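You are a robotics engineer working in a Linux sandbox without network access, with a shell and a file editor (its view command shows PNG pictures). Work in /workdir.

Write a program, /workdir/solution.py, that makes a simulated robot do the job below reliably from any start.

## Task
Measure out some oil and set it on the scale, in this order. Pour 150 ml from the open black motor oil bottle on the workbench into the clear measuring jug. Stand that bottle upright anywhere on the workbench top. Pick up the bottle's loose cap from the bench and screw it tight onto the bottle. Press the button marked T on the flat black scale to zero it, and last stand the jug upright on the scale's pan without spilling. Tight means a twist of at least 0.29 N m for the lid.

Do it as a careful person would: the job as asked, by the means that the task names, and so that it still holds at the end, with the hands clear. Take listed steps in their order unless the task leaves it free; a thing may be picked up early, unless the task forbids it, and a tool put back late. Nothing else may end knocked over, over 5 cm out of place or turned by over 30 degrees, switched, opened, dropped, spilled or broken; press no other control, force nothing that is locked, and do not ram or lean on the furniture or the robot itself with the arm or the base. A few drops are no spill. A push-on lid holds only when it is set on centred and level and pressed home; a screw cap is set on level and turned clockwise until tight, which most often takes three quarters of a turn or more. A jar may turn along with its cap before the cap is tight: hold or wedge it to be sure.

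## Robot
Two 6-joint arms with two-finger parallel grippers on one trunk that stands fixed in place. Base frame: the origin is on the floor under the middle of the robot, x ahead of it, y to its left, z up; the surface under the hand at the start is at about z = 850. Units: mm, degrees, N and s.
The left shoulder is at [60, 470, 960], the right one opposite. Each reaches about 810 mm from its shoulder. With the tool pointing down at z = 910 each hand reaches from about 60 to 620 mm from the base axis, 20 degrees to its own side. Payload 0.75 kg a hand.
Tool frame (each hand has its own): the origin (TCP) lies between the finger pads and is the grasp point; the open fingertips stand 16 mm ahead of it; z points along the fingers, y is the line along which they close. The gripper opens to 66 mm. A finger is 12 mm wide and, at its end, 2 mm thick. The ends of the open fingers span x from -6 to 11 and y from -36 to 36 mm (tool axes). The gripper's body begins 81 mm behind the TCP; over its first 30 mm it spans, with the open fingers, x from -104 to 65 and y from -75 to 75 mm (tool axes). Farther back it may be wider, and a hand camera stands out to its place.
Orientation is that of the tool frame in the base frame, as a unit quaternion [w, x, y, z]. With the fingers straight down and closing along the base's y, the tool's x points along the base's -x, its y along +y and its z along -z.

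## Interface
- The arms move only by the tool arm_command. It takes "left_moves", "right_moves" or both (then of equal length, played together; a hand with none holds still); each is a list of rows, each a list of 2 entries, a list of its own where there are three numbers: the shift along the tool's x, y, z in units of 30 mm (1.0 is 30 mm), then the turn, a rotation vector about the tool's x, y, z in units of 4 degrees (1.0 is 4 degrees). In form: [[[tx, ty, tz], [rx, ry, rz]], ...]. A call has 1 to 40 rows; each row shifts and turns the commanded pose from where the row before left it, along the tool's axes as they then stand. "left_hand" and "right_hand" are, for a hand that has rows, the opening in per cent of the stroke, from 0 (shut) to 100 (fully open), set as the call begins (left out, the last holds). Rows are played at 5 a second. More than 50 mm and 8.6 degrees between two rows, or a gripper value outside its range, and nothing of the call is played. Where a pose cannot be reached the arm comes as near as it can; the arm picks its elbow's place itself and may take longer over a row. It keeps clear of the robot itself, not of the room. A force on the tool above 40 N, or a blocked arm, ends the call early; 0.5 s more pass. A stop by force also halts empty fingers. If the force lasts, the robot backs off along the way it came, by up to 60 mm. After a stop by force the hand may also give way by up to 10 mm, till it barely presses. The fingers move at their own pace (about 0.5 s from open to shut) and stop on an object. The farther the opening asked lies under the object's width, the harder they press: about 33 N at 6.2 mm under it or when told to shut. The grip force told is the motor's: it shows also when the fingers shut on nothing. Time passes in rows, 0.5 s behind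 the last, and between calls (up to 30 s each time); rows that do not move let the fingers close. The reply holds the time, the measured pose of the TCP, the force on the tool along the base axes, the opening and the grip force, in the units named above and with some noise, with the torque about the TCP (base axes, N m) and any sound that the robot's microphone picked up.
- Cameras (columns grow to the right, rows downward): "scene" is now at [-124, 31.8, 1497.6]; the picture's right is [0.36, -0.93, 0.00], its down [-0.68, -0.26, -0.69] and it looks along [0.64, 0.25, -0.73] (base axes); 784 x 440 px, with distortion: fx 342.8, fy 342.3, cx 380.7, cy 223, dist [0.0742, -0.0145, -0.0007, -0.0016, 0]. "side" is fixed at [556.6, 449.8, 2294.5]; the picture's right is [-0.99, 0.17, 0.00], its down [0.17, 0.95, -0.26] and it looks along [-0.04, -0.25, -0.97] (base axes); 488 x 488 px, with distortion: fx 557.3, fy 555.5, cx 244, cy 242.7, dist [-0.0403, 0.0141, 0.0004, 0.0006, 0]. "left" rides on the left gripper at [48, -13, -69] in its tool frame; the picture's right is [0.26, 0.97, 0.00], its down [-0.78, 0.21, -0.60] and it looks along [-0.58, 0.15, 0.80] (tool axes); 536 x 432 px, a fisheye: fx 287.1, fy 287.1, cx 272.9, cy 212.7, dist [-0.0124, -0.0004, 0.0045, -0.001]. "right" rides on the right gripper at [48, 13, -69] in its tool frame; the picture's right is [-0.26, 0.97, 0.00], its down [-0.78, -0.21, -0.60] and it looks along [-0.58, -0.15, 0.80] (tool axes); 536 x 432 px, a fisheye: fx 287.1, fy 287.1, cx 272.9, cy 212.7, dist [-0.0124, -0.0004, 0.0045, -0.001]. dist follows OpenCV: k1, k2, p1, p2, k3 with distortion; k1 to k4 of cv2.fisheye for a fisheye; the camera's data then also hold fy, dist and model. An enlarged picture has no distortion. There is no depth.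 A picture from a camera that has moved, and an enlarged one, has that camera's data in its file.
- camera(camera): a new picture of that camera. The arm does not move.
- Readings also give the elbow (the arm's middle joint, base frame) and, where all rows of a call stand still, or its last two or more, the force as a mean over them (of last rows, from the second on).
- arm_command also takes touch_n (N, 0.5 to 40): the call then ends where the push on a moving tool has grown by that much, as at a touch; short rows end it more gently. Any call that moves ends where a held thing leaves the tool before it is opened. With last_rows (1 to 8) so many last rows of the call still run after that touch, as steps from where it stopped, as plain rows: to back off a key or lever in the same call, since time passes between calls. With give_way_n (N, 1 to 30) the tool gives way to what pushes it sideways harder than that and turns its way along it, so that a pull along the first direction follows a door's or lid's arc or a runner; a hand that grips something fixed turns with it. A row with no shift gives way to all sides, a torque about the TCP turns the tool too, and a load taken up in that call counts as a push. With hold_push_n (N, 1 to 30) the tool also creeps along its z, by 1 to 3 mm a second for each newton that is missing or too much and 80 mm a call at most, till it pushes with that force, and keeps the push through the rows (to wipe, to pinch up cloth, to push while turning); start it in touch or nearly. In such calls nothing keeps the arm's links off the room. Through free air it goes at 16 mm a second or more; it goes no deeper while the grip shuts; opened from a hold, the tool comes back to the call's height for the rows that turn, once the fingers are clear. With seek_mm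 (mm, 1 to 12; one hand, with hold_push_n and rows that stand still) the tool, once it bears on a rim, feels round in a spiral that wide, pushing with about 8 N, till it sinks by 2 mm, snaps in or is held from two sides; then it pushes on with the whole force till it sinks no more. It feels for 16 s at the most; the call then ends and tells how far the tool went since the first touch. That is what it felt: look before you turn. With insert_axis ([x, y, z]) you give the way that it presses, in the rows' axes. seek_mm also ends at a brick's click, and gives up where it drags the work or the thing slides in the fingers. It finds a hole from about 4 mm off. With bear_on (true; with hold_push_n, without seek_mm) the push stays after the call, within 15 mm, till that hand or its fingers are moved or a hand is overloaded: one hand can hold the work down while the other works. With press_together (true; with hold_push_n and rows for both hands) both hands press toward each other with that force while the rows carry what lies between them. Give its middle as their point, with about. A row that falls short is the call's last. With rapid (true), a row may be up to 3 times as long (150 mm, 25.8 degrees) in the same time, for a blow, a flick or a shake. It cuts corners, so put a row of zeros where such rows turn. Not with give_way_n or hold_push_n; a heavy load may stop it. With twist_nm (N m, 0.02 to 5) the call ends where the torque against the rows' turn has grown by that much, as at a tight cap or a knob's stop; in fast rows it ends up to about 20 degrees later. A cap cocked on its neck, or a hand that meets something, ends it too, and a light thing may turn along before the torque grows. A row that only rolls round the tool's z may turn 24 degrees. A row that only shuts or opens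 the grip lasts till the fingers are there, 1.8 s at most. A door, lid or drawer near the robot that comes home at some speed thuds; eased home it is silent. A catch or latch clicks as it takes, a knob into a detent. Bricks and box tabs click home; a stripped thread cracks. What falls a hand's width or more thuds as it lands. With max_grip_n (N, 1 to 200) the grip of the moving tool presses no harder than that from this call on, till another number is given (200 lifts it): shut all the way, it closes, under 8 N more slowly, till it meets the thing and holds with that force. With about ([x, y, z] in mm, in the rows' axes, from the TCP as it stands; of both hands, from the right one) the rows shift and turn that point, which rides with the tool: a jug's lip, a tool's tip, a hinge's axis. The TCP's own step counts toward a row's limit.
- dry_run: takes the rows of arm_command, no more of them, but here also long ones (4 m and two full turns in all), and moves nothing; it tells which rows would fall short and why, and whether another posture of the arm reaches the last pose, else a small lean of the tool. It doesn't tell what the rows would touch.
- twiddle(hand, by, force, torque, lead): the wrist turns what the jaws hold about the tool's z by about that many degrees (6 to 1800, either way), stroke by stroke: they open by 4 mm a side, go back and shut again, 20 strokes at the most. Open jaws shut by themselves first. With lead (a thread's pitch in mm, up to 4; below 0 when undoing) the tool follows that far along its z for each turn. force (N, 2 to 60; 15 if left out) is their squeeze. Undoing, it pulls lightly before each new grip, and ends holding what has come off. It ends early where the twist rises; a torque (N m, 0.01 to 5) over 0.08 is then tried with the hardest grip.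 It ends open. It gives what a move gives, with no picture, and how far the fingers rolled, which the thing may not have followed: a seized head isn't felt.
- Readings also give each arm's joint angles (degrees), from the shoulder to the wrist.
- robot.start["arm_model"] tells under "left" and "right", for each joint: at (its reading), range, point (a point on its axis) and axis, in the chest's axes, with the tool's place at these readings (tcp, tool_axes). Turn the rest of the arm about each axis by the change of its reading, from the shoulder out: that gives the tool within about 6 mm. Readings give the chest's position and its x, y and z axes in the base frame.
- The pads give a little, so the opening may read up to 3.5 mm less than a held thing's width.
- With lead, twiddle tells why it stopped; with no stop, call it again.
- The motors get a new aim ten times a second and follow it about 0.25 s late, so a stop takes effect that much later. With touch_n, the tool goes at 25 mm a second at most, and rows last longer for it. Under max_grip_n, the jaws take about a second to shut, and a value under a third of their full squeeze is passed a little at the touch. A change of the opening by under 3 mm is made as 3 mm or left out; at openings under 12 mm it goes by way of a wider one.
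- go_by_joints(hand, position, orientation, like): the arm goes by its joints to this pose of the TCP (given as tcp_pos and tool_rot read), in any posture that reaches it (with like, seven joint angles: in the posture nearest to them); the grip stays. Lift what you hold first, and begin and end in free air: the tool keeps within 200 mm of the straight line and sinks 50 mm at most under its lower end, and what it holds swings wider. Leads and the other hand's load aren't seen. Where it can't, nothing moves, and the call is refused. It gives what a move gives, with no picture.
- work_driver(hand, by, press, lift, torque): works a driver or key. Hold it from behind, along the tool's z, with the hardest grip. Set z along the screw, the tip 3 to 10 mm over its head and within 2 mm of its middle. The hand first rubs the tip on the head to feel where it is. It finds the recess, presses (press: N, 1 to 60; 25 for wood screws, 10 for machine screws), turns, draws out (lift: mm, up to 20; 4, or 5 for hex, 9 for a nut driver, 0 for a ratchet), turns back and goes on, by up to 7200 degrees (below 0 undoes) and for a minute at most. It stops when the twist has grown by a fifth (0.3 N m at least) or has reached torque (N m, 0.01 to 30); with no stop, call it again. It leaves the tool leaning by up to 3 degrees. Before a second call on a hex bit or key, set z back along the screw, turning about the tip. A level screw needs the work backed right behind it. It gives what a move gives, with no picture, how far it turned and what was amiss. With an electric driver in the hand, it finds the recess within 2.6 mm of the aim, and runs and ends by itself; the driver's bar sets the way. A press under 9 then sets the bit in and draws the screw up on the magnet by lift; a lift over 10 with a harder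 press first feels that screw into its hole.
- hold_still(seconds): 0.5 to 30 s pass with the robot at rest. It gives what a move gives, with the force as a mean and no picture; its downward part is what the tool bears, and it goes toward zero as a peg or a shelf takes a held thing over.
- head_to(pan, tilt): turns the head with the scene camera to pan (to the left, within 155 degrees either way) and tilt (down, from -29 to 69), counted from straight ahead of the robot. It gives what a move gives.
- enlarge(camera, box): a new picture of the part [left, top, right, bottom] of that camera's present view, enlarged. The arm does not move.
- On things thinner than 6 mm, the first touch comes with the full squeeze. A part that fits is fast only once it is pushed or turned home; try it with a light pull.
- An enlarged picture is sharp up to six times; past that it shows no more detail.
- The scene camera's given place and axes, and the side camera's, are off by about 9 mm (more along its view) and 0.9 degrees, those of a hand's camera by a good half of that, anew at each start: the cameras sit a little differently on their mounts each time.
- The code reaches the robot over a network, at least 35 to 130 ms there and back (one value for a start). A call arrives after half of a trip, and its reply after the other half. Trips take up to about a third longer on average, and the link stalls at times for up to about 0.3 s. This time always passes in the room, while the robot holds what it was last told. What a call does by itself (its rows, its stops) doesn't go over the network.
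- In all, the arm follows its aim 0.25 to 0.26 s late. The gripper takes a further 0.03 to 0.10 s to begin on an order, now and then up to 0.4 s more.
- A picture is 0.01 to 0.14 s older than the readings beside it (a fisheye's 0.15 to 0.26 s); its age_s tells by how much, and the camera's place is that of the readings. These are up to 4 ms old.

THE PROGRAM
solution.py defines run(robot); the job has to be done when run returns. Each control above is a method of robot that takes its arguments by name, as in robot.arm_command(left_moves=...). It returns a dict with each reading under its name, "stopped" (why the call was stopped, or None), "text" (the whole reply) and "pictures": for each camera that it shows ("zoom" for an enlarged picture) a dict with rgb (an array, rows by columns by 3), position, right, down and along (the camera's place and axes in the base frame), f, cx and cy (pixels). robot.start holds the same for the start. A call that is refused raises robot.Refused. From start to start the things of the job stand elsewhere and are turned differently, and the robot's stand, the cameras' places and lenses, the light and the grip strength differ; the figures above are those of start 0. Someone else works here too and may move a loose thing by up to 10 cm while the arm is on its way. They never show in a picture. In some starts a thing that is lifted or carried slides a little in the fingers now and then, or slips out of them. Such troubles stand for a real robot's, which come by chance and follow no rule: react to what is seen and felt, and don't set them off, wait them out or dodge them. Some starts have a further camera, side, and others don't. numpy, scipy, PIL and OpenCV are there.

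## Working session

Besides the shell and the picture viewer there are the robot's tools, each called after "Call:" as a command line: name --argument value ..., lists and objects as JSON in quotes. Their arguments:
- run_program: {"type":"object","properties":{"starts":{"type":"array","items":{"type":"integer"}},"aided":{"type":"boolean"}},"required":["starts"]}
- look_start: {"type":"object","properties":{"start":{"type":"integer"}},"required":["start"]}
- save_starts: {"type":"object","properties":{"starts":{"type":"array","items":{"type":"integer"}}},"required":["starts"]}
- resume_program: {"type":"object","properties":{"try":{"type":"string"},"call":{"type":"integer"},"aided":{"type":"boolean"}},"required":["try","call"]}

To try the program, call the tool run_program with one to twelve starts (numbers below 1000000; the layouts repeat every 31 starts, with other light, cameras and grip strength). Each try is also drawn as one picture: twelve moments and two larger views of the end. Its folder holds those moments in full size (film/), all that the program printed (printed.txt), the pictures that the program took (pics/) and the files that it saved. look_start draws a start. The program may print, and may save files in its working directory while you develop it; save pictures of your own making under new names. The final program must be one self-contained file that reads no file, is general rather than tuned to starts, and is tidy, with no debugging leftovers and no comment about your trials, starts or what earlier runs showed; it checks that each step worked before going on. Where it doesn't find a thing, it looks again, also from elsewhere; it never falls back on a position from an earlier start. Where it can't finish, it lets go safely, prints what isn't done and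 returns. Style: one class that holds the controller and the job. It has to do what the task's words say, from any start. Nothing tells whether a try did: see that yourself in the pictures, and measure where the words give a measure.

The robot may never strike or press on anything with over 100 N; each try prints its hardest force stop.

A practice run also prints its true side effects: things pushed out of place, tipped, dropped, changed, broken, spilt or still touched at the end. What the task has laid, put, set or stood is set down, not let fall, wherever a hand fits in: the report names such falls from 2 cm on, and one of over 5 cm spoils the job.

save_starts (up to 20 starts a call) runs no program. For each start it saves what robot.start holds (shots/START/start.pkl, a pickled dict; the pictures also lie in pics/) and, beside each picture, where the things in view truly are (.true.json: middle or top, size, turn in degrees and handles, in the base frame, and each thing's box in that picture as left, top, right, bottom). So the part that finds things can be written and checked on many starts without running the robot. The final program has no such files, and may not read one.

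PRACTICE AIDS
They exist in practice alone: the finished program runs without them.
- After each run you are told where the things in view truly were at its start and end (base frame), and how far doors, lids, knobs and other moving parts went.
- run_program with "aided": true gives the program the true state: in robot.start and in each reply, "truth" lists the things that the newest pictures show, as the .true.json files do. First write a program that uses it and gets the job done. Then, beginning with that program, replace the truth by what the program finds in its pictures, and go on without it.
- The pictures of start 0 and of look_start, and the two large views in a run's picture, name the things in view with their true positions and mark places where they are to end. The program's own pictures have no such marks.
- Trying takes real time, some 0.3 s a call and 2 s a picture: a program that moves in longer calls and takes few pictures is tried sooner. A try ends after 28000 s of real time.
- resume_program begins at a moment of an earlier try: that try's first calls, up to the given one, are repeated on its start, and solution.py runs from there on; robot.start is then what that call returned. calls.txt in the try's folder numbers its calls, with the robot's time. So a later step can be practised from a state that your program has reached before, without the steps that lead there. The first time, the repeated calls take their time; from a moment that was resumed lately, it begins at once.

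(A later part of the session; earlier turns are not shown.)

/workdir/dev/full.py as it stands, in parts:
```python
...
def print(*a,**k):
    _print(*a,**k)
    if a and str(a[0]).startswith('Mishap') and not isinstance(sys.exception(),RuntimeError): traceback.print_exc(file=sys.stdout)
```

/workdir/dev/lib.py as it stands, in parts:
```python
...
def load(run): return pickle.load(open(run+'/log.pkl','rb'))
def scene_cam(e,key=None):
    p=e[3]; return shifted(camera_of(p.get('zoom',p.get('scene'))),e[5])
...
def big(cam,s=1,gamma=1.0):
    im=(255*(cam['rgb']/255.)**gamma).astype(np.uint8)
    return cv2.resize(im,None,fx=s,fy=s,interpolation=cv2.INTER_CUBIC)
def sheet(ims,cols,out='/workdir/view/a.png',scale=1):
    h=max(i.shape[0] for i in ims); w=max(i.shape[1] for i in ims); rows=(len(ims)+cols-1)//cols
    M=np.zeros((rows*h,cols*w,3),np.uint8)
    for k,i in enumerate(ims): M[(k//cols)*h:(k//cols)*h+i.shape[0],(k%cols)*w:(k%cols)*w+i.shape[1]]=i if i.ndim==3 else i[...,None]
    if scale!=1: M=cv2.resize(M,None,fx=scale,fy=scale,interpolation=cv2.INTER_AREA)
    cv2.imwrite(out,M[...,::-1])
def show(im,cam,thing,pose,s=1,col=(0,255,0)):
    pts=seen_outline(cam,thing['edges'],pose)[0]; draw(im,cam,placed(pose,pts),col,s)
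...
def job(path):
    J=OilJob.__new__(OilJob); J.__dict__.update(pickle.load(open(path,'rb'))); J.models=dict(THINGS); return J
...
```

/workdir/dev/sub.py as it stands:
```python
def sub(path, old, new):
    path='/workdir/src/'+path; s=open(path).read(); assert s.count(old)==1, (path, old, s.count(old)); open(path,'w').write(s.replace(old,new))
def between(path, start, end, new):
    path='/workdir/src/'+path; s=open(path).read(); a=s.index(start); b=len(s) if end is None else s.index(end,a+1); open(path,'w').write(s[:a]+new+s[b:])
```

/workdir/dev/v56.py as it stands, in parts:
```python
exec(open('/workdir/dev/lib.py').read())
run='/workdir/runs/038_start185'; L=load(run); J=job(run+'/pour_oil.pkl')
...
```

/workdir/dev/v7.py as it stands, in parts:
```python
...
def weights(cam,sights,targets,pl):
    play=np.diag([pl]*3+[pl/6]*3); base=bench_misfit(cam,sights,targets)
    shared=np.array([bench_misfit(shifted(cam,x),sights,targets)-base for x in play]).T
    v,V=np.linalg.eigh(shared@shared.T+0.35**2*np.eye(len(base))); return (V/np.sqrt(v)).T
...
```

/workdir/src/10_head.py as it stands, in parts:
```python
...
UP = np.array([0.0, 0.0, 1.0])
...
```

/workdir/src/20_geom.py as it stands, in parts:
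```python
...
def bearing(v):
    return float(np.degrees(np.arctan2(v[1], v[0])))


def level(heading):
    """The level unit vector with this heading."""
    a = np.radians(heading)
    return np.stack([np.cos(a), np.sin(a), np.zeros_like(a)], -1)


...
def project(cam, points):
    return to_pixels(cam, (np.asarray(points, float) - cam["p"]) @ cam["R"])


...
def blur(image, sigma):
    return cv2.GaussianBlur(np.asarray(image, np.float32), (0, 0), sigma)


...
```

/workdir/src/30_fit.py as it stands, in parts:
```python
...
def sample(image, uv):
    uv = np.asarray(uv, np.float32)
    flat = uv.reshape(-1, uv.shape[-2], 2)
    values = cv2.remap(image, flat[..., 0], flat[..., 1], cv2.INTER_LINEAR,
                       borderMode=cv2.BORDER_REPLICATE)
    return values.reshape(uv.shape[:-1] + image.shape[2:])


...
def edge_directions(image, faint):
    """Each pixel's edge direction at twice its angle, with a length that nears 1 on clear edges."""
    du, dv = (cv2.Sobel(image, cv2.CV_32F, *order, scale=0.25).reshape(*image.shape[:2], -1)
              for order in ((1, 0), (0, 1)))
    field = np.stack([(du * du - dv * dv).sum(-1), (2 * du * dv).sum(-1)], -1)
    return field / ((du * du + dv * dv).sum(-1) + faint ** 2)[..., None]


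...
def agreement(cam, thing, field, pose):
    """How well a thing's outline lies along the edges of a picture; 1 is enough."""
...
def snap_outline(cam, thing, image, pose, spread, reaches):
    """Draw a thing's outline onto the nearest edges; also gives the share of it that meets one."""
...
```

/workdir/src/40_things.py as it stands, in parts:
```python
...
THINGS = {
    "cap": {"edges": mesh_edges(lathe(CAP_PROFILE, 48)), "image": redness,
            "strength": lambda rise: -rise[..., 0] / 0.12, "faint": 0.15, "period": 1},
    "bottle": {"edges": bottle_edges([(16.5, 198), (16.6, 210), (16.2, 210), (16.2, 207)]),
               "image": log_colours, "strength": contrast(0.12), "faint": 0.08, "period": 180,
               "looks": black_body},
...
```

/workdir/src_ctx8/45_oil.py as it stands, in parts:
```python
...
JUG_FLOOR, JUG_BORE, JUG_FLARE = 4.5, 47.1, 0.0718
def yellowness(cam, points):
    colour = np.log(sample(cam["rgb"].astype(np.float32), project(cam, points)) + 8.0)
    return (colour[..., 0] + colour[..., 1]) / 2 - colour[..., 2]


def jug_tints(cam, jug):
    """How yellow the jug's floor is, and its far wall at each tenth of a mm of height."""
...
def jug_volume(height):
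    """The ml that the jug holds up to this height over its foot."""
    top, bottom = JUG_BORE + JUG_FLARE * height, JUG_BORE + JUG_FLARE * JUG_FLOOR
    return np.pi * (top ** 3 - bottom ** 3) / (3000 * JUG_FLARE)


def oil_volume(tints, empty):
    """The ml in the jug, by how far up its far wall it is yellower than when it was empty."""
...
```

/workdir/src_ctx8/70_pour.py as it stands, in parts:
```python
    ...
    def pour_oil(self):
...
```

View /workdir/view/a.png

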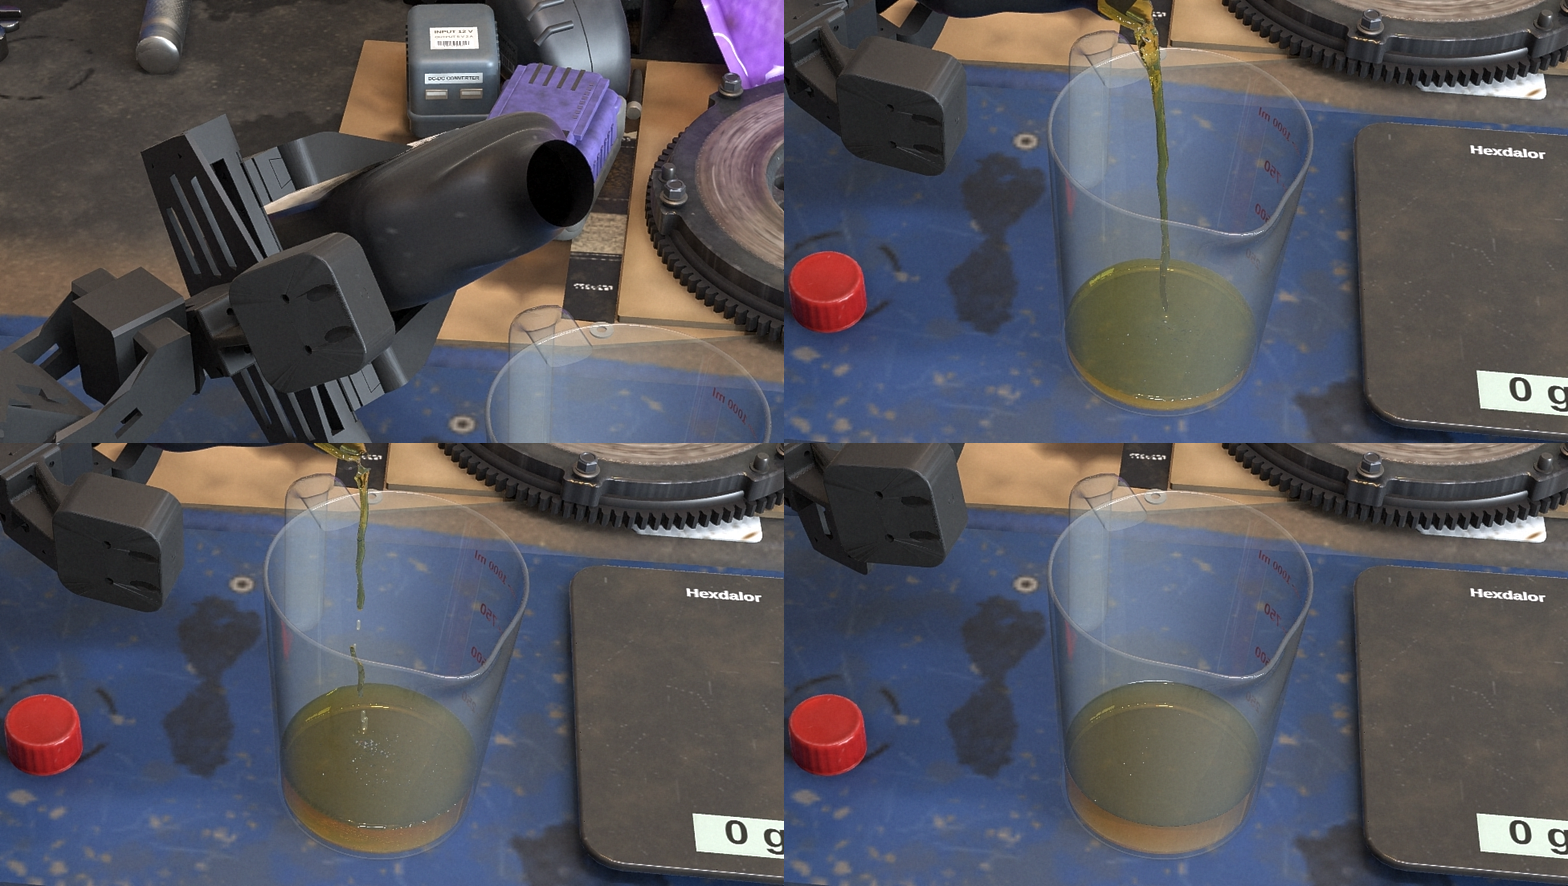

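```bash
cd /workdir && cat > dev/v57.py <<'E'
# dataset of read_jug pictures
exec(open('/workdir/dev/lib.py').read())
import re
G={'035':{157:290,158:291,159:297,166:302,175:296,179:293,180:290,181:294,182:295},'038':{170:287,177:289,183:298,184:291,185:312,193:283,194:290,196:289,199:291,203:292,207:292}}
D={}
for b,g in G.items():
    for st,w in g.items():
        run=f'/workdir/runs/{b}_start{st}'; L=load(run); J=job(run+'/pour_oil.pkl')
        ts=[(float(m[1]),float(m[2])) for m in re.finditer(r'read_jug t=(\S+) tilt=\S+ V=(\S+)',open(run+'/out.txt').read())]
        cams=[scene_cam([e for e in L if 'zoom' in e[3] and e[2]['time_s']==t][-1]) for t,_ in ts]
        D[b,st]=dict(w=w,jug=J.things['jug'],cams=[cams[0]]+cams[-16:],V=[v for _,v in ts[:1]+ts[-16:]],t=[t for t,_ in ts[:1]+ts[-16:]])
pickle.dump(D,open('/workdir/tmp_oil.pkl','wb'))
E
python3 dev/v57.py && cat > dev/v58.py <<'E'
exec(open('/workdir/dev/lib.py').read())
D=pickle.load(open('/workdir/tmp_oil.pkl','rb'))
ims=[]
for k,d in D.items():
    jug=d['jug'][0]; row=[]
    heights=np.arange(-10,45,0.2)[::-1,None,None]
    for side in (180,0):
        cam=d['cams'][-1]
        wall=jug+UP*heights+(JUG_BORE+JUG_FLARE*heights)*level(bearing(jug-cam['p'])+side+np.arange(-50,50))
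        y=yellowness(cam,wall)-yellowness(d['cams'][0],wall)
        rgb=sample(cam['rgb'].astype(np.float32),project(cam,wall)).clip(0,255).astype(np.uint8)
        g=np.repeat((y*200+40).clip(0,255).astype(np.uint8)[...,None],3,2)
        row+=[rgb,g] if side else [g]
    im=np.hstack(row).copy()
    for h in (4.5,24.5): r=int((45-h)/0.2); im[r,::4]=(255,0,0)
    cv2.putText(im,f"{k[1]} {(d['w']-160)/.88:.0f} {d['V'][-1]:.0f}",(2,14),0,0.5,(0,255,0),1); ims.append(im)
sheet(ims,5)
E
python3 dev/v58.py
```

```text
(no output)
```

View /workdir/view/a.png

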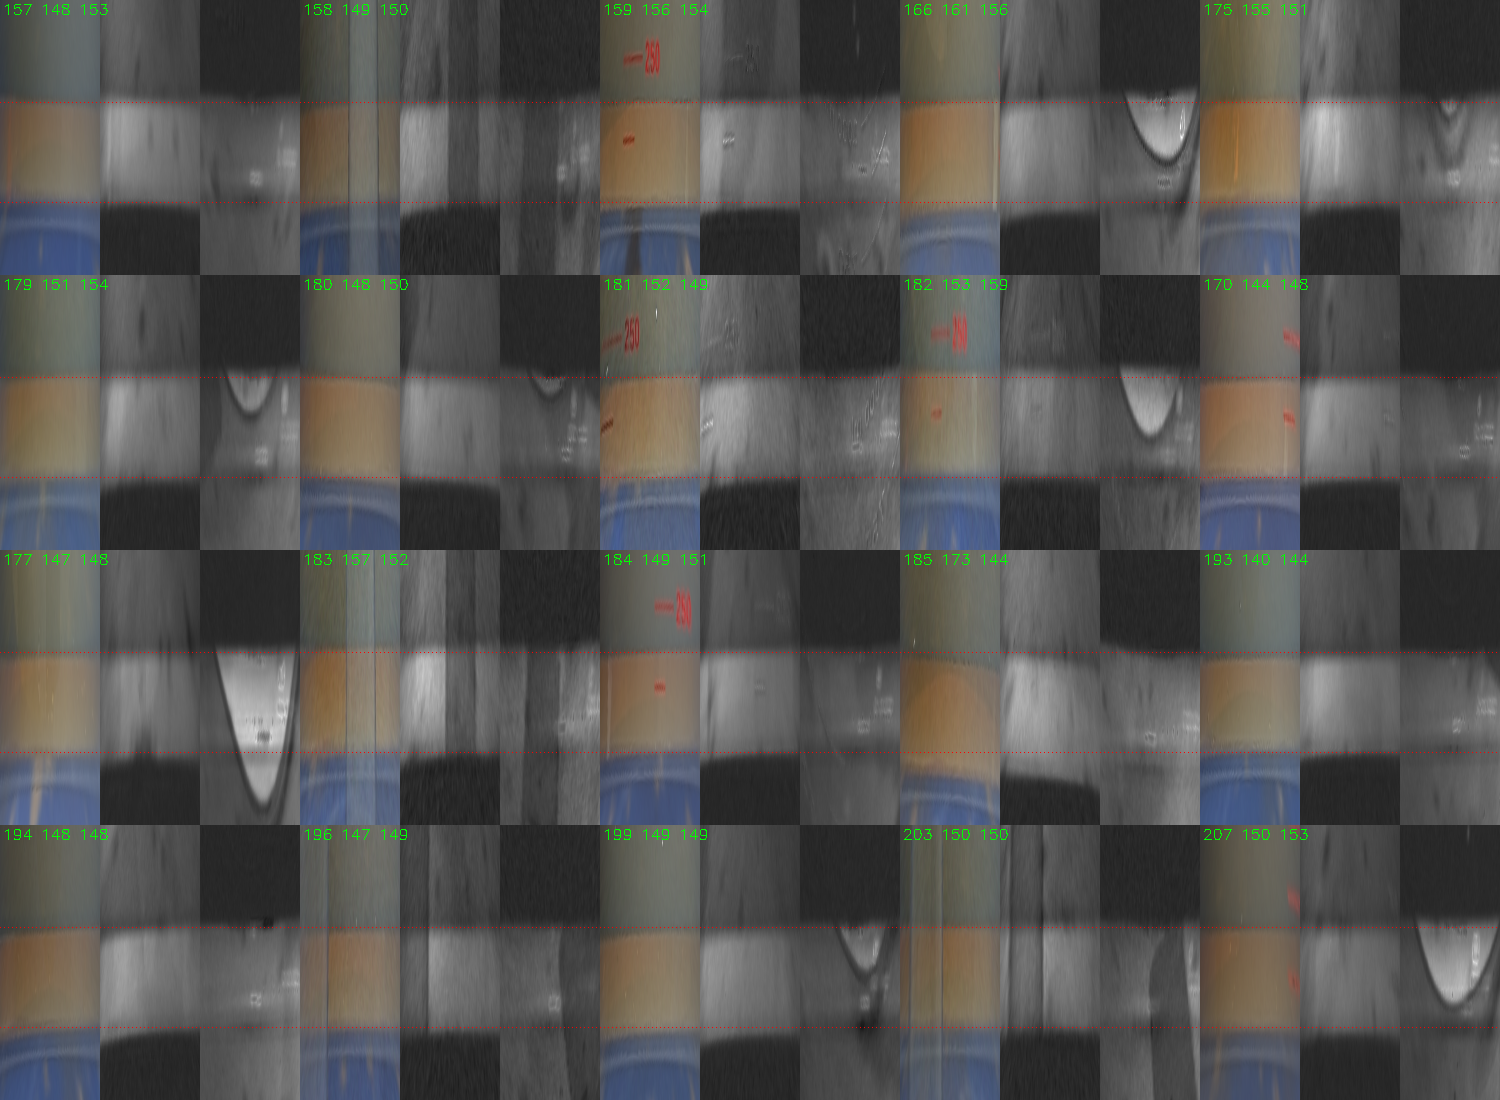

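```bash
cd /workdir && cat > dev/v59.py <<'E'
exec(open('/workdir/dev/lib.py').read())
D=pickle.load(open('/workdir/tmp_oil.pkl','rb'))
H=np.arange(-12,60,0.1)
def wall(cam,jug,side):
    h=H[:,None,None]
    return yellowness(cam,jug+UP*h+(JUG_BORE+JUG_FLARE*h)*level(bearing(jug-cam['p'])+side+np.arange(-50,50)))
def edge(diff,rev=False):
    profile=np.sort(diff,axis=1)[:,20:80].mean(1); h=H
    if rev: profile=profile[::-1]; h=H[::-1]
    means=np.convolve(profile,np.ones(20)/20,'valid')
    e=np.argmax(means[:-20]-1.3*means[20:])
    return np.interp(e+19.5,np.arange(len(h)),h),means[e]
R=[]
for k,d in D.items():
    jug=d['jug'][0]; c0=d['cams'][0]; out=[]
    for cam in d['cams'][1:]:
        far=edge(wall(cam,jug,0)-wall(c0,jug,0)); near=edge(wall(cam,jug,180)-wall(c0,jug,180),True)
        out.append((far[0],near[0]))
    out=np.array(out); true=(d['w']-160)/.88
    R.append((true,*out[-1],d['w']))
    print(k[1],round(true),round(d['V'][-1]),'two-edge',round(jug_volume(out[-1,0]-out[-1,1]+3.9)),out[:,1].round(1))
R=np.array(R); 
for f in (0,0.8,0.9,1,1.1):
    e=jug_volume(R[:,1]-f*(R[:,2]-3.9))-R[:,0]; print(f,e.mean(),e.std(),np.abs(e).max())
print(R[:,2].mean())
E
python3 dev/v59.py
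```

```text
157 148 153 two-edge 153 [ 2.7 -9.1  8.9  4.4  4.3  4.4  4.4  4.4  4.5  4.4  4.5  4.4  4.4  4.5  4.5  3.8]
158 149 150 two-edge 155 [46.1 14.  -3.1  4.2 57.9  3.6  3.8  3.9  3.8  4.   3.9  4.   3.9  4.   4.   3.3]
159 156 154 two-edge 160 [-1.  46.6  8.4  3.5  3.5  3.6  3.6  3.6  3.6  3.6  3.7  3.7  3.7  3.7  3.7  3. ]
166 161 156 two-edge 169 [51.2  2.7  2.6  2.7  2.7  2.8  2.7  2.8  2.8  2.8  2.8  2.8  2.8  2.8  2.8  2.1]
175 155 151 two-edge 155 [12.  29.1 55.1 14.   3.9  4.   4.   4.1  4.1  4.1  4.1  4.1  4.1  4.1  4.1  3.4]
179 151 154 two-edge 158 [-3.  56.3 42.9  2.8 29.6  4.   4.1  4.1  4.2  4.2  4.2  4.2  4.2  4.2  4.2  3.4]
180 148 150 two-edge 155 [ 3.1 55.7  2.8  2.9  3.1  3.8  3.8  3.8  3.9  3.9  3.9  3.8  3.9  3.8  3.8  3.3]
181 152 149 two-edge 152 [ 9.8 24.6 -4.3 -1.8 -4.2 33.2  3.6  3.9  3.9  4.   4.   4.   4.   4.   4.   3.4]
182 153 159 two-edge 157 [22.5  7.  33.6  7.3 18.8  4.9  5.   5.   4.9  4.9  4.9  4.9  4.9  4.9  4.9  4.1]
170 144 148 two-edge 150 [ 2.2 44.  35.3 35.5 54.3 21.7  4.1  4.2  4.2  4.2  4.2  4.2  4.3  4.2  4.2  3.6]
177 147 148 two-edge 155 [29.7 25.3 15.3 -0.3 41.2 16.6  3.7  3.8  3.9  3.9  3.7  3.7  3.7  3.8  3.7  2.9]
183 157 152 two-edge 155 [ 5.2 10.4 39.7  4.1  4.1  4.2  4.3  4.3  4.3  4.2  4.2  4.1  4.2  4.2  4.2  3.5]
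184 149 151 two-edge 153 [ 0.  -5.5 -0.2 30.4  3.9  4.1  4.2  4.2  4.2  4.2  4.2  4.2  4.3  4.2  4.3  3.6]
185 173 144 two-edge 181 [ 7.5  1.5 39.9 52.9 30.9 -0.7 -0.5 -0.4 -0.4 -0.4 -0.4 -0.4 -0.3 -0.3 -0.3 -1. ]
193 140 144 two-edge 145 [50.7 -6.3 -3.1 45.5 13.3  4.3  4.3  4.3  4.4  4.4  4.4  4.4  4.5  4.4  4.5  3.8]
194 148 148 two-edge 155 [48.1  7.3 -8.2 15.9 26.9  3.3  3.5  3.5  3.5  3.6  3.6  3.7  3.7  3.6  3.6  2.9]
196 147 149 two-edge 154 [29.5 -7.3 38.8 39.3 41.4  3.7  3.8  3.8  3.9  3.9  3.9  3.9  3.9  3.9  3.9  3.2]
199 149 149 two-edge 160 [-9.4 -9.1 -9.6 -9.6 -2.9 20.4  2.9  2.9  3.   3.   3.   3.   2.9  3.   3.   2.4]
203 150 150 two-edge 152 [-0.4  2.3  9.5 44.3  3.9  4.   4.1  4.1  4.2  4.2  4.2  4.3  4.1  4.2  4.2  3.5]
207 150 153 two-edge 161 [13.2 11.4 -1.  -1.3 53.8  3.4  3.5  3.5  3.6  3.6  3.6  3.6  3.6  3.6  3.7  2.8]
0 -0.5527666265657473 7.091287074776885 28.224239093994413
0.8 4.265574668030507 3.0472103838363527 9.087443315532312
0.9 4.869578516873143 3.112158069248844 9.959950113527213
1 5.473963314903594 3.3660125343556033 11.053247554362144
1.1 6.078729267743421 3.7714800706782285 12.147009720893976
3.099999999999946
```

```bash
cd /workdir && cat >> dev/v59.py <<'E'
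print()
X=[]
for k,d in D.items():
    jug=d['jug'][0]; c0=d['cams'][0]; cam=d['cams'][-1]
    far=edge(wall(cam,jug,0)-wall(c0,jug,0))[0]; dn=wall(cam,jug,180)-wall(c0,jug,180)
    near=edge(dn,True)[0]
    p=np.sort(dn,axis=1)[:,20:80].mean(1); m=np.convolve(p,np.ones(20)/20,'valid'); s=m[:-20]-m[20:]; top=np.interp(np.argmax(s)+19.5,np.arange(len(H)),H)
    el=np.degrees(np.arctan2(cam['p'][2]-865,np.linalg.norm((cam['p']-jug)[:2])))
    true=(d['w']-160)/.88; hs=np.linspace(10,40,3000); ht=np.interp(true,jug_volume(hs),hs)
    X.append((ht,far,near,top,el,cam['p'][2])); print(k[1],np.array(X[-1]))
X=np.array(X)
for cols in ([1,2],[3,2],[1,2,3],[1,2,3,4],[1,2,4],[1,2,5]):
    A=np.c_[X[:,cols],np.ones(len(X))]; c=np.linalg.lstsq(A,X[:,0],rcond=None)[0]; print(cols,c,(A@c-X[:,0]).std()*7.4)
for nm,e in (('band',X[:,3]-X[:,2]),('mid',(X[:,3]+X[:,1])/2-X[:,2]),('far',X[:,1]-X[:,2])): r=(e-X[:,0]); print(nm,r.mean(),r.std()*7.4)
E
python3 dev/v59.py | tail -30
```

```text
157 [  24.78   25.45    3.85   24.45   51.16 1503.43]
158 [  24.93   25.15    3.35   23.85   49.02 1506.72]
159 [  25.84   25.55    3.05   24.25   46.29 1489.91]
166 [  26.59   25.85    2.15   24.35   52.95 1490.55]
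175 [  25.69   25.25    3.45   24.65   48.87 1505.57]
179 [  25.23   25.65    3.45   24.45   53.15 1484.  ]
180 [  24.78   25.15    3.35   24.05   52.43 1485.93]
181 [  25.38   24.95    3.45   23.95   47.49 1503.4 ]
182 [  25.54   26.25    4.15   25.45   54.01 1492.58]
170 [  24.33   24.85    3.65   23.75   50.1  1487.96]
177 [  24.63   24.85    2.95   23.55   54.88 1484.28]
183 [  25.99   25.35    3.55   24.65   48.89 1484.95]
184 [  24.93   25.25    3.65   24.35   50.62 1496.14]
185 [  28.09   24.35   -0.95   22.55   47.7  1480.92]
193 [  23.72   24.35    3.85   23.25   49.17 1508.9 ]
194 [  24.78   24.85    2.95   23.45   48.74 1497.49]
196 [  24.63   24.95    3.25   23.65   50.47 1492.08]
199 [  24.93   24.95    2.45   23.25   51.39 1502.84]
203 [  25.08   25.05    3.55   24.25   51.43 1491.12]
207 [  25.08   25.45    2.85   23.85   54.62 1496.92]
[1, 2] [ 1.01 -0.82  2.26] 2.9955616767829274
[3, 2] [ 1.13 -1.09  1.54] 1.6918713511717542
[1, 2, 3] [-0.56 -1.16  1.55  5.54] 1.4845527128995029
[1, 2, 3, 4] [-0.14 -1.1   1.31 -0.08  4.67] 0.948033192891602
[1, 2, 4] [ 1.28 -0.81 -0.12  1.68] 2.271095524120882
[1, 2, 5] [ 1.   -0.81 -0.    6.87] 2.9915272623858438
band -4.347666225904348 1.7736058291794747
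mid -3.7601662259043502 2.373072693585958
far -3.1726662259043517 3.306658113683237
```

```bash
cd /workdir && cat > dev/v60.py <<'E'
exec(open('/workdir/dev/v59.py').read().split('R=[]')[0])
T=[]
for k,d in D.items():
    jug=d['jug'][0]; c0=d['cams'][0]; out=[]
    for cam in d['cams'][-11:]:
        far=edge(wall(cam,jug,0)-wall(c0,jug,0))[0]; dn=wall(cam,jug,180)-wall(c0,jug,180)
        near=edge(dn,True)[0]
        p=np.sort(dn,axis=1)[:,20:80].mean(1); m=np.convolve(p,np.ones(20)/20,'valid'); s=m[:-20]-m[20:]; top=np.interp(np.argmax(s)+19.5,np.arange(len(H)),H)
        out.append((jug_volume(top-near+4.35),far-top,s.max()))
    out=np.array(out); true=(d['w']-160)/.88
    print(k[1],round(true),out[:,0].round().astype(int),out[:,1].round(1),out[-3:,2].round(2)); T.append(true-out[-2,0])
print(np.array(T).round())
E
python3 dev/v60.py
```

```text
157 148 [ 45  60  74  90  98 107 115 124 126 130 149] [0.3 1.2 0.8 0.4 1.  0.7 0.5 0.6 1.2 1.4 1. ] [0.12 0.12 0.16]
158 149 [398  40  53  72  82  98 110 119 127 127 148] [-48.8   0.6   0.4   0.3   1.4   1.7   1.1   1.3   1.1   2.    1.3] [0.11 0.1  0.12]
159 156 [ 70  82  99 110 118 123 133 136 137 141 154] [1.  1.2 1.1 1.  0.9 1.5 1.2 0.5 1.1 0.9 1.3] [0.15 0.15 0.16]
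166 161 [ 75  90 102 112 121 127 131 135 144 145 161] [2.  2.2 1.5 1.3 1.4 1.5 1.2 1.7 0.7 1.5 1.5] [0.11 0.12 0.14]
175 155 [ 47  66  75  85  99 111 121 125 131 138 154] [0.8 0.6 0.4 0.5 0.7 0.4 0.5 1.  0.8 0.5 0.6] [0.14 0.13 0.16]
179 151 [ 34  49  64  80  93 105 117 124 129 134 152] [0.5 0.9 1.1 0.9 1.2 1.6 1.2 1.5 1.2 1.1 1.2] [0.11 0.1  0.12]
180 148 [ 40  62  71  86  95 109 114 122 128 139 150] [0.1 0.5 1.5 1.7 1.4 0.6 0.9 1.2 1.1 1.4 1.1] [0.11 0.1  0.13]
181 152 [154  32  43  61  72  86 104 116 127 128 148] [-54.3   0.2   1.4   1.3   1.2   1.6   1.1   1.2   0.1   1.8   1. ] [0.13 0.12 0.15]
182 153 [ 37  47  64  73  88  99 111 122 130 139 154] [-0.3  0.4  0.6  0.7  0.1  0.2  0.1 -0.3 -0.4  0.9  0.8] [0.1  0.11 0.12]
170 144 [140  35  45  60  72  84  97 109 121 129 145] [-46.1  -2.7  -0.1   0.3   0.9   0.5   0.2   0.4   0.6   0.8   1.1] [0.14 0.13 0.16]
177 147 [-101   33   43   61   76   87  101  110  121  130  149] [5.  0.  0.8 0.3 0.4 0.7 0.6 1.  0.6 1.1 1.3] [0.11 0.12 0.11]
183 157 [ 54  68  79  90 103 112 120 127 132 141 153] [-0.1  0.   0.7  0.3 -0.4  0.   0.3  0.4  0.4  1.   0.7] [0.1  0.09 0.12]
184 149 [ 37  55  71  82  93 107 118 121 132 130 150] [0.8 0.7 0.4 0.7 1.2 0.9 0.  1.  0.1 1.3 0.9] [0.13 0.12 0.15]
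185 173 [ 57  43  58  82 101 115 127 138 148 157 171] [-1.8  2.1  2.7  1.8  2.9  2.7  2.3  2.4  2.3  2.1  1.8] [0.13 0.12 0.13]
193 140 [ 35  41  60  66  79  90  96 104 118 124 140] [0.4 1.2 0.5 1.5 1.  0.4 1.5 1.6 0.9 1.4 1.1] [0.14 0.15 0.16]
194 148 [ 25  37  50  64  80  90 100 118 122 138 148] [-6.9  1.7  2.   1.5  1.2  1.5  1.4  0.5  1.5  0.9  1.4] [0.14 0.12 0.16]
196 147 [ 29  39  56  69  84  93 107 119 128 129 148] [-0.2  1.2  1.2  1.7  1.1  2.4  1.7  1.3  1.1  2.1  1.3] [0.11 0.1  0.12]
199 149 [279  39  53  64  74  93 107 121 130 133 151] [-53.7   0.7   1.9   1.9   2.6   2.    1.8   1.7   1.4   2.    1.7] [0.13 0.12 0.13]
203 150 [ 40  55  71  79  91 104 114 123 129 134 150] [-0.1  1.   0.6  2.   1.   1.1  0.6  0.3  0.6  1.7  0.8] [0.11 0.11 0.11]
207 150 [ 29  40  52  66  83  91 104 118 127 132 152] [2.1 1.7 1.5 1.6 1.3 1.5 1.  0.9 0.6 1.1 1.6] [0.11 0.11 0.11]
[17. 22. 15. 17. 17. 17.  9. 24. 15. 16. 17. 16. 19. 15. 16. 10. 18. 16. 16. 18.]
```

```bash
cd /workdir && cat > dev/c54.py <<'E'
exec(open('/workdir/dev/sub.py').read())
between('45_oil.py','JUG_FLOOR, JUG_BORE','def yellowness','''JUG_FLOOR, JUG_BORE, JUG_FLARE = 4.5, 47.1, 0.0718
WALL_HEIGHTS = np.arange(-8, 60, 0.1)


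''')
between('45_oil.py','def jug_tints','def jug_volume','''def jug_tints(cam, jug):
    """How yellow the jug's floor is, and its far and its near wall at each height."""
    floor = jug + UP * JUG_FLOOR + (level(np.arange(0, 360, 6))
                                    * 42 * np.sqrt(np.linspace(0.02, 1, 20))[:, None, None])
    heights, around = WALL_HEIGHTS[:, None, None], bearing(jug - cam["p"]) + np.arange(-50, 50)
    walls = [jug + UP * heights + (JUG_BORE + JUG_FLARE * heights) * level(around + side)
             for side in (0, 180)]
    return [yellowness(cam, points) for points in (floor, *walls)]


def tint_edge(tints, weights, low=-np.inf, high=np.inf):
    """Where a wall's weighted tints just below and just above add up to the most, and to what."""
    means = np.convolve(np.sort(tints, axis=1)[:, 20:80].mean(1), np.ones(20) / 20, "valid")
    heights = WALL_HEIGHTS[20:-19]
    sums = (weights[0] * means[:-20] + weights[1] * means[20:]) * (low < heights) * (heights < high)
    return heights[sums.argmax()], sums.max()


''')
between('45_oil.py','def oil_volume',None,'''def oil_volume(tints, empty):
    """The ml in the jug, from the oil's lower edge and its surface on the far and the near wall."""
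    floor, far, near = (now - before for now, before in zip(tints, empty))
    puddle = 20.0 * float(np.mean(floor > 0.1))
    back, back_contrast = tint_edge(far, (1, -1.3), low=0)
    front, _ = tint_edge(near, (1, -1), back - 3.5, back + 1.5)
    foot, foot_contrast = tint_edge(near, (-1.3, 1), high=11)
    if puddle < 4 or back_contrast < 0.025:
        return puddle
    depth = back - JUG_FLOOR
    if depth > 4 and foot_contrast > 0.06:
        depth = 0.35 * back + 0.65 * front - foot - 0.55
    return max(float(jug_volume(JUG_FLOOR + depth)), puddle)
''')
E
python3 dev/c54.py; cat > dev/v61.py <<'E'
exec(open('/workdir/dev/lib.py').read())
D=pickle.load(open('/workdir/tmp_oil.pkl','rb'))
E=[];T=[];O=[];C=[]
for k,d in D.items():
    jug=d['jug'][0]; e=jug_tints(d['cams'][0],jug); true=(d['w']-160)/.88
    V=np.array([oil_volume(jug_tints(c,jug),e) for c in d['cams'][1:]])
    t=jug_tints(d['cams'][-2],jug); C.append((tint_edge(t[1]-e[1],(1,-1.3))[1],tint_edge(t[2]-e[2],(-1.3,1))[1],np.mean(t[0]-e[0]>.1)))
    off=[]
    for a in (0,90,180,270):
        j=jug+4*level(a); off.append(oil_volume(jug_tints(d['cams'][-1],j),jug_tints(d['cams'][0],j))-true)
    print(k[1],round(true),V.round().astype(int),np.array(off).round()); E.append(V[-1]-true); T.append(true-V[-2]); O+=off
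print(np.mean(E),np.std(E),np.mean(T),np.std(T),np.mean(O),np.std(O),np.min(C,0))
E
python3 dev/v61.py
```

```text
157 148 [  0   0   5  13  31  43  60  73  88  98 106 114 122 126 131 149] [ 7.  5. -7. -6.]
158 149 [  0   0   0   0   4  19  38  51  70  83  99 109 120 126 129 149] [ 4. -2. -7. 19.]
159 156 [  0   8  24  38  54  70  82  99 109 118 124 133 135 137 140 154] [ 1.  0. -7. -7.]
166 161 [  6  19  35  50  67  77  92 103 113 121 128 131 136 143 145 162] [ 8.  5. -7. -1.]
175 155 [  0   0   3  17  35  46  64  73  83  98 109 119 125 130 136 152] [ 5. -4. -8.  1.]
179 151 [  0   0   0   1  15  32  48  64  79  93 106 117 125 129 134 152] [ 8. -9. -7.  4.]
180 148 [  0   0   0   4  19  38  60  72  87  95 107 113 122 128 139 150] [  7. -16.  -7.   0.]
181 152 [  0   0   0   0   0  11  28  44  62  72  87 103 116 124 130 148] [  0.  -5.  -9. -14.]
182 153 [  0   0   0   2  16  33  46  63  72  85  97 108 118 126 138 153] [ 7. -8. -8.  7.]
170 144 [  0   0   0   0   0  11  19  42  58  71  82  95 107 119 128 145] [ 6. -2. -6. -0.]
177 147 [  0   0   0   0   4  20  30  42  59  74  86  99 110 120 129 149] [ 10. -11.  -7.   7.]
183 157 [  0   0   7  19  36  51  66  78  87  99 109 118 125 130 140 152] [  2.  -9. -12.  -6.]
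184 149 [  0   0   0   7  17  36  54  69  80  93 106 115 120 129 131 149] [ 6.  0. -6.  3.]
185 173 [  0   0   0   0  12  20  24  62  83 105 119 130 141 151 160 173] [  3.   5.  -6. -10.]
193 140 [  0   0   0   3  17  33  41  58  66  78  88  97 106 117 124 140] [ 6.  0. -5.  2.]
194 148 [  0   0   0   0   9  20  38  53  65  80  91 101 116 123 137 149] [ 6. -3. -4.  9.]
196 147 [  0   0   0   0   7  23  39  56  71  84  97 108 120 128 131 148] [ 8. -6. -5.  9.]
199 149 [  0   0   0   0   1  16  38  55  66  78  95 109 122 131 136 152] [ 8.  5. -3.  0.]
203 150 [  0   0   0   6  19  36  54  70  82  91 103 113 121 127 135 149] [ 7. -6. -9. -5.]
207 150 [  0   0   0   0  22  31  42  53  67  83  92 104 118 126 132 153] [ 14. -18.  -6.  12.]
0.10114088153233639 2.176324049425953 15.958362482155561 3.0260894300136747 -0.7834259148634178 7.3309178265185455 [0.09 0.15 0.82]
```

```bash
cd /workdir && cat > dev/v62.py <<'E'
exec(open('/workdir/dev/lib.py').read())
ring=lambda r: list(r*level(np.arange(0,360,60)))
D=pickle.load(open('/workdir/tmp_oil.pkl','rb'))
th=THINGS['jug']; ims=[]
for k,d in D.items():
    jug=d['jug']; cam=d['cams'][0]
    image=th['image'](cam['rgb']); field=blur(edge_directions(image,th['faint']),0.6)
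    res=[]
    for off in [0]+ring(2)+ring(4):
        p,s=snap_outline(cam,th,image,(jug[0]+off,jug[1]),[8,8,0,0,0,6],(6,4,2,1.2)); res.append((*(p[0]-jug[0])[:2],s,agreement(cam,th,field,p)))
    res=np.array(res); res2=[]
    for off in [0]+ring(2)+ring(4):
        p,s=snap_outline(cam,th,image,(jug[0]+off,jug[1]),[8,8,0,0,0,6],(3,2,1.2,1.2)); res2.append((*(p[0]-jug[0])[:2],s,agreement(cam,th,field,p)))
    res2=np.array(res2)
    t=jug_tints(d['cams'][-2],jug[0]); e=jug_tints(cam,jug[0]); foot=tint_edge(t[2]-e[2],(-1.3,1),high=11)[0]
    print(k[1],round(foot,1),'first',res[0],'best',res[(res[:,2]+res[:,3]/5).argmax()],'fine',res2[(res2[:,2]+res2[:,3]/5).argmax()])
    if k[1]==185:
        for p in (jug,(jug[0]+[-3.3,-1.3,0],jug[1])):
            im=big(cam,3); show(im,cam,th,p,3); ims.append(im[50:1300,650:1700])
sheet(ims,2,scale=0.7)
E
OMP_NUM_THREADS=1 python3 dev/v62.py
```

```text
157 4.6 first [-0.06 -0.14  0.7   1.64] best [-0.06 -0.14  0.7   1.64] fine [-0.05 -0.22  0.71  1.64]
158 4.1 first [-0.19  0.08  0.77  1.65] best [-0.29  0.18  0.78  1.64] fine [-0.35  0.24  0.78  1.65]
159 3.8 first [-0.04 -0.78  0.7   1.56] best [ 0.01 -0.79  0.71  1.56] fine [-0.04 -0.78  0.7   1.55]
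166 2.9 first [-0.31  0.02  0.71  1.72] best [-0.27 -0.02  0.72  1.72] fine [-0.27 -0.02  0.73  1.72]
175 4.2 first [-0.2   0.06  0.72  1.69] best [-0.21  0.06  0.73  1.69] fine [-0.22  0.09  0.71  1.69]
179 4.3 first [-0.07  0.05  0.72  1.89] best [-0.06  0.07  0.74  1.89] fine [-0.05  0.08  0.77  1.89]
180 3.9 first [ 0.09 -0.24  0.71  1.9 ] best [ 0.19 -0.42  0.73  1.91] fine [-0.32  0.47  0.78  1.9 ]
181 4.1 first [ 0.02 -0.01  0.76  1.69] best [ 0.03 -0.01  0.77  1.69] fine [ 0.03 -0.02  0.78  1.69]
182 5.0 first [-0.07 -0.04  0.7   1.48] best [-0.11  0.    0.72  1.48] fine [-0.11  0.    0.72  1.48]
170 4.3 first [-0.11 -0.01  0.73  1.64] best [-0.12  0.    0.73  1.63] fine [-0.13  0.01  0.74  1.63]
177 3.8 first [-0.08  0.06  0.68  1.72] best [-0.14  0.13  0.68  1.73] fine [-0.08  0.06  0.68  1.72]
183 4.3 first [-0.13  0.07  0.71  1.62] best [-0.13  0.08  0.71  1.62] fine [-0.14  0.12  0.72  1.62]
184 4.4 first [-0.02  0.02  0.74  1.65] best [-0.05  0.07  0.75  1.65] fine [-0.06  0.07  0.76  1.65]
185 -0.2 first [-0.03 -0.04  0.64  1.36] best [-3.46 -1.39  0.69  1.65] fine [-3.47 -1.38  0.7   1.65]
193 4.6 first [-0.08  0.02  0.76  1.81] best [-0.17  0.2   0.77  1.81] fine [-0.16  0.17  0.78  1.81]
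194 3.7 first [-0.14  0.14  0.7   1.64] best [-0.19  0.25  0.71  1.64] fine [-0.38  1.35  0.72  1.7 ]
196 4.0 first [-0.16  0.02  0.77  1.72] best [-0.2   0.09  0.78  1.72] fine [-0.18  0.08  0.79  1.72]
199 3.1 first [-0.55  0.28  0.69  1.6 ] best [-0.3   0.13  0.74  1.61] fine [ 0.09 -0.07  0.73  1.62]
203 4.3 first [ 0.02 -0.07  0.68  1.67] best [ 0.01 -0.07  0.71  1.66] fine [ 0.01 -0.07  0.72  1.66]
207 3.8 first [ 0.02 -0.02  0.7   1.68] best [ 0.22 -0.17  0.76  1.7 ] fine [ 0.22 -0.19  0.76  1.7 ]
```

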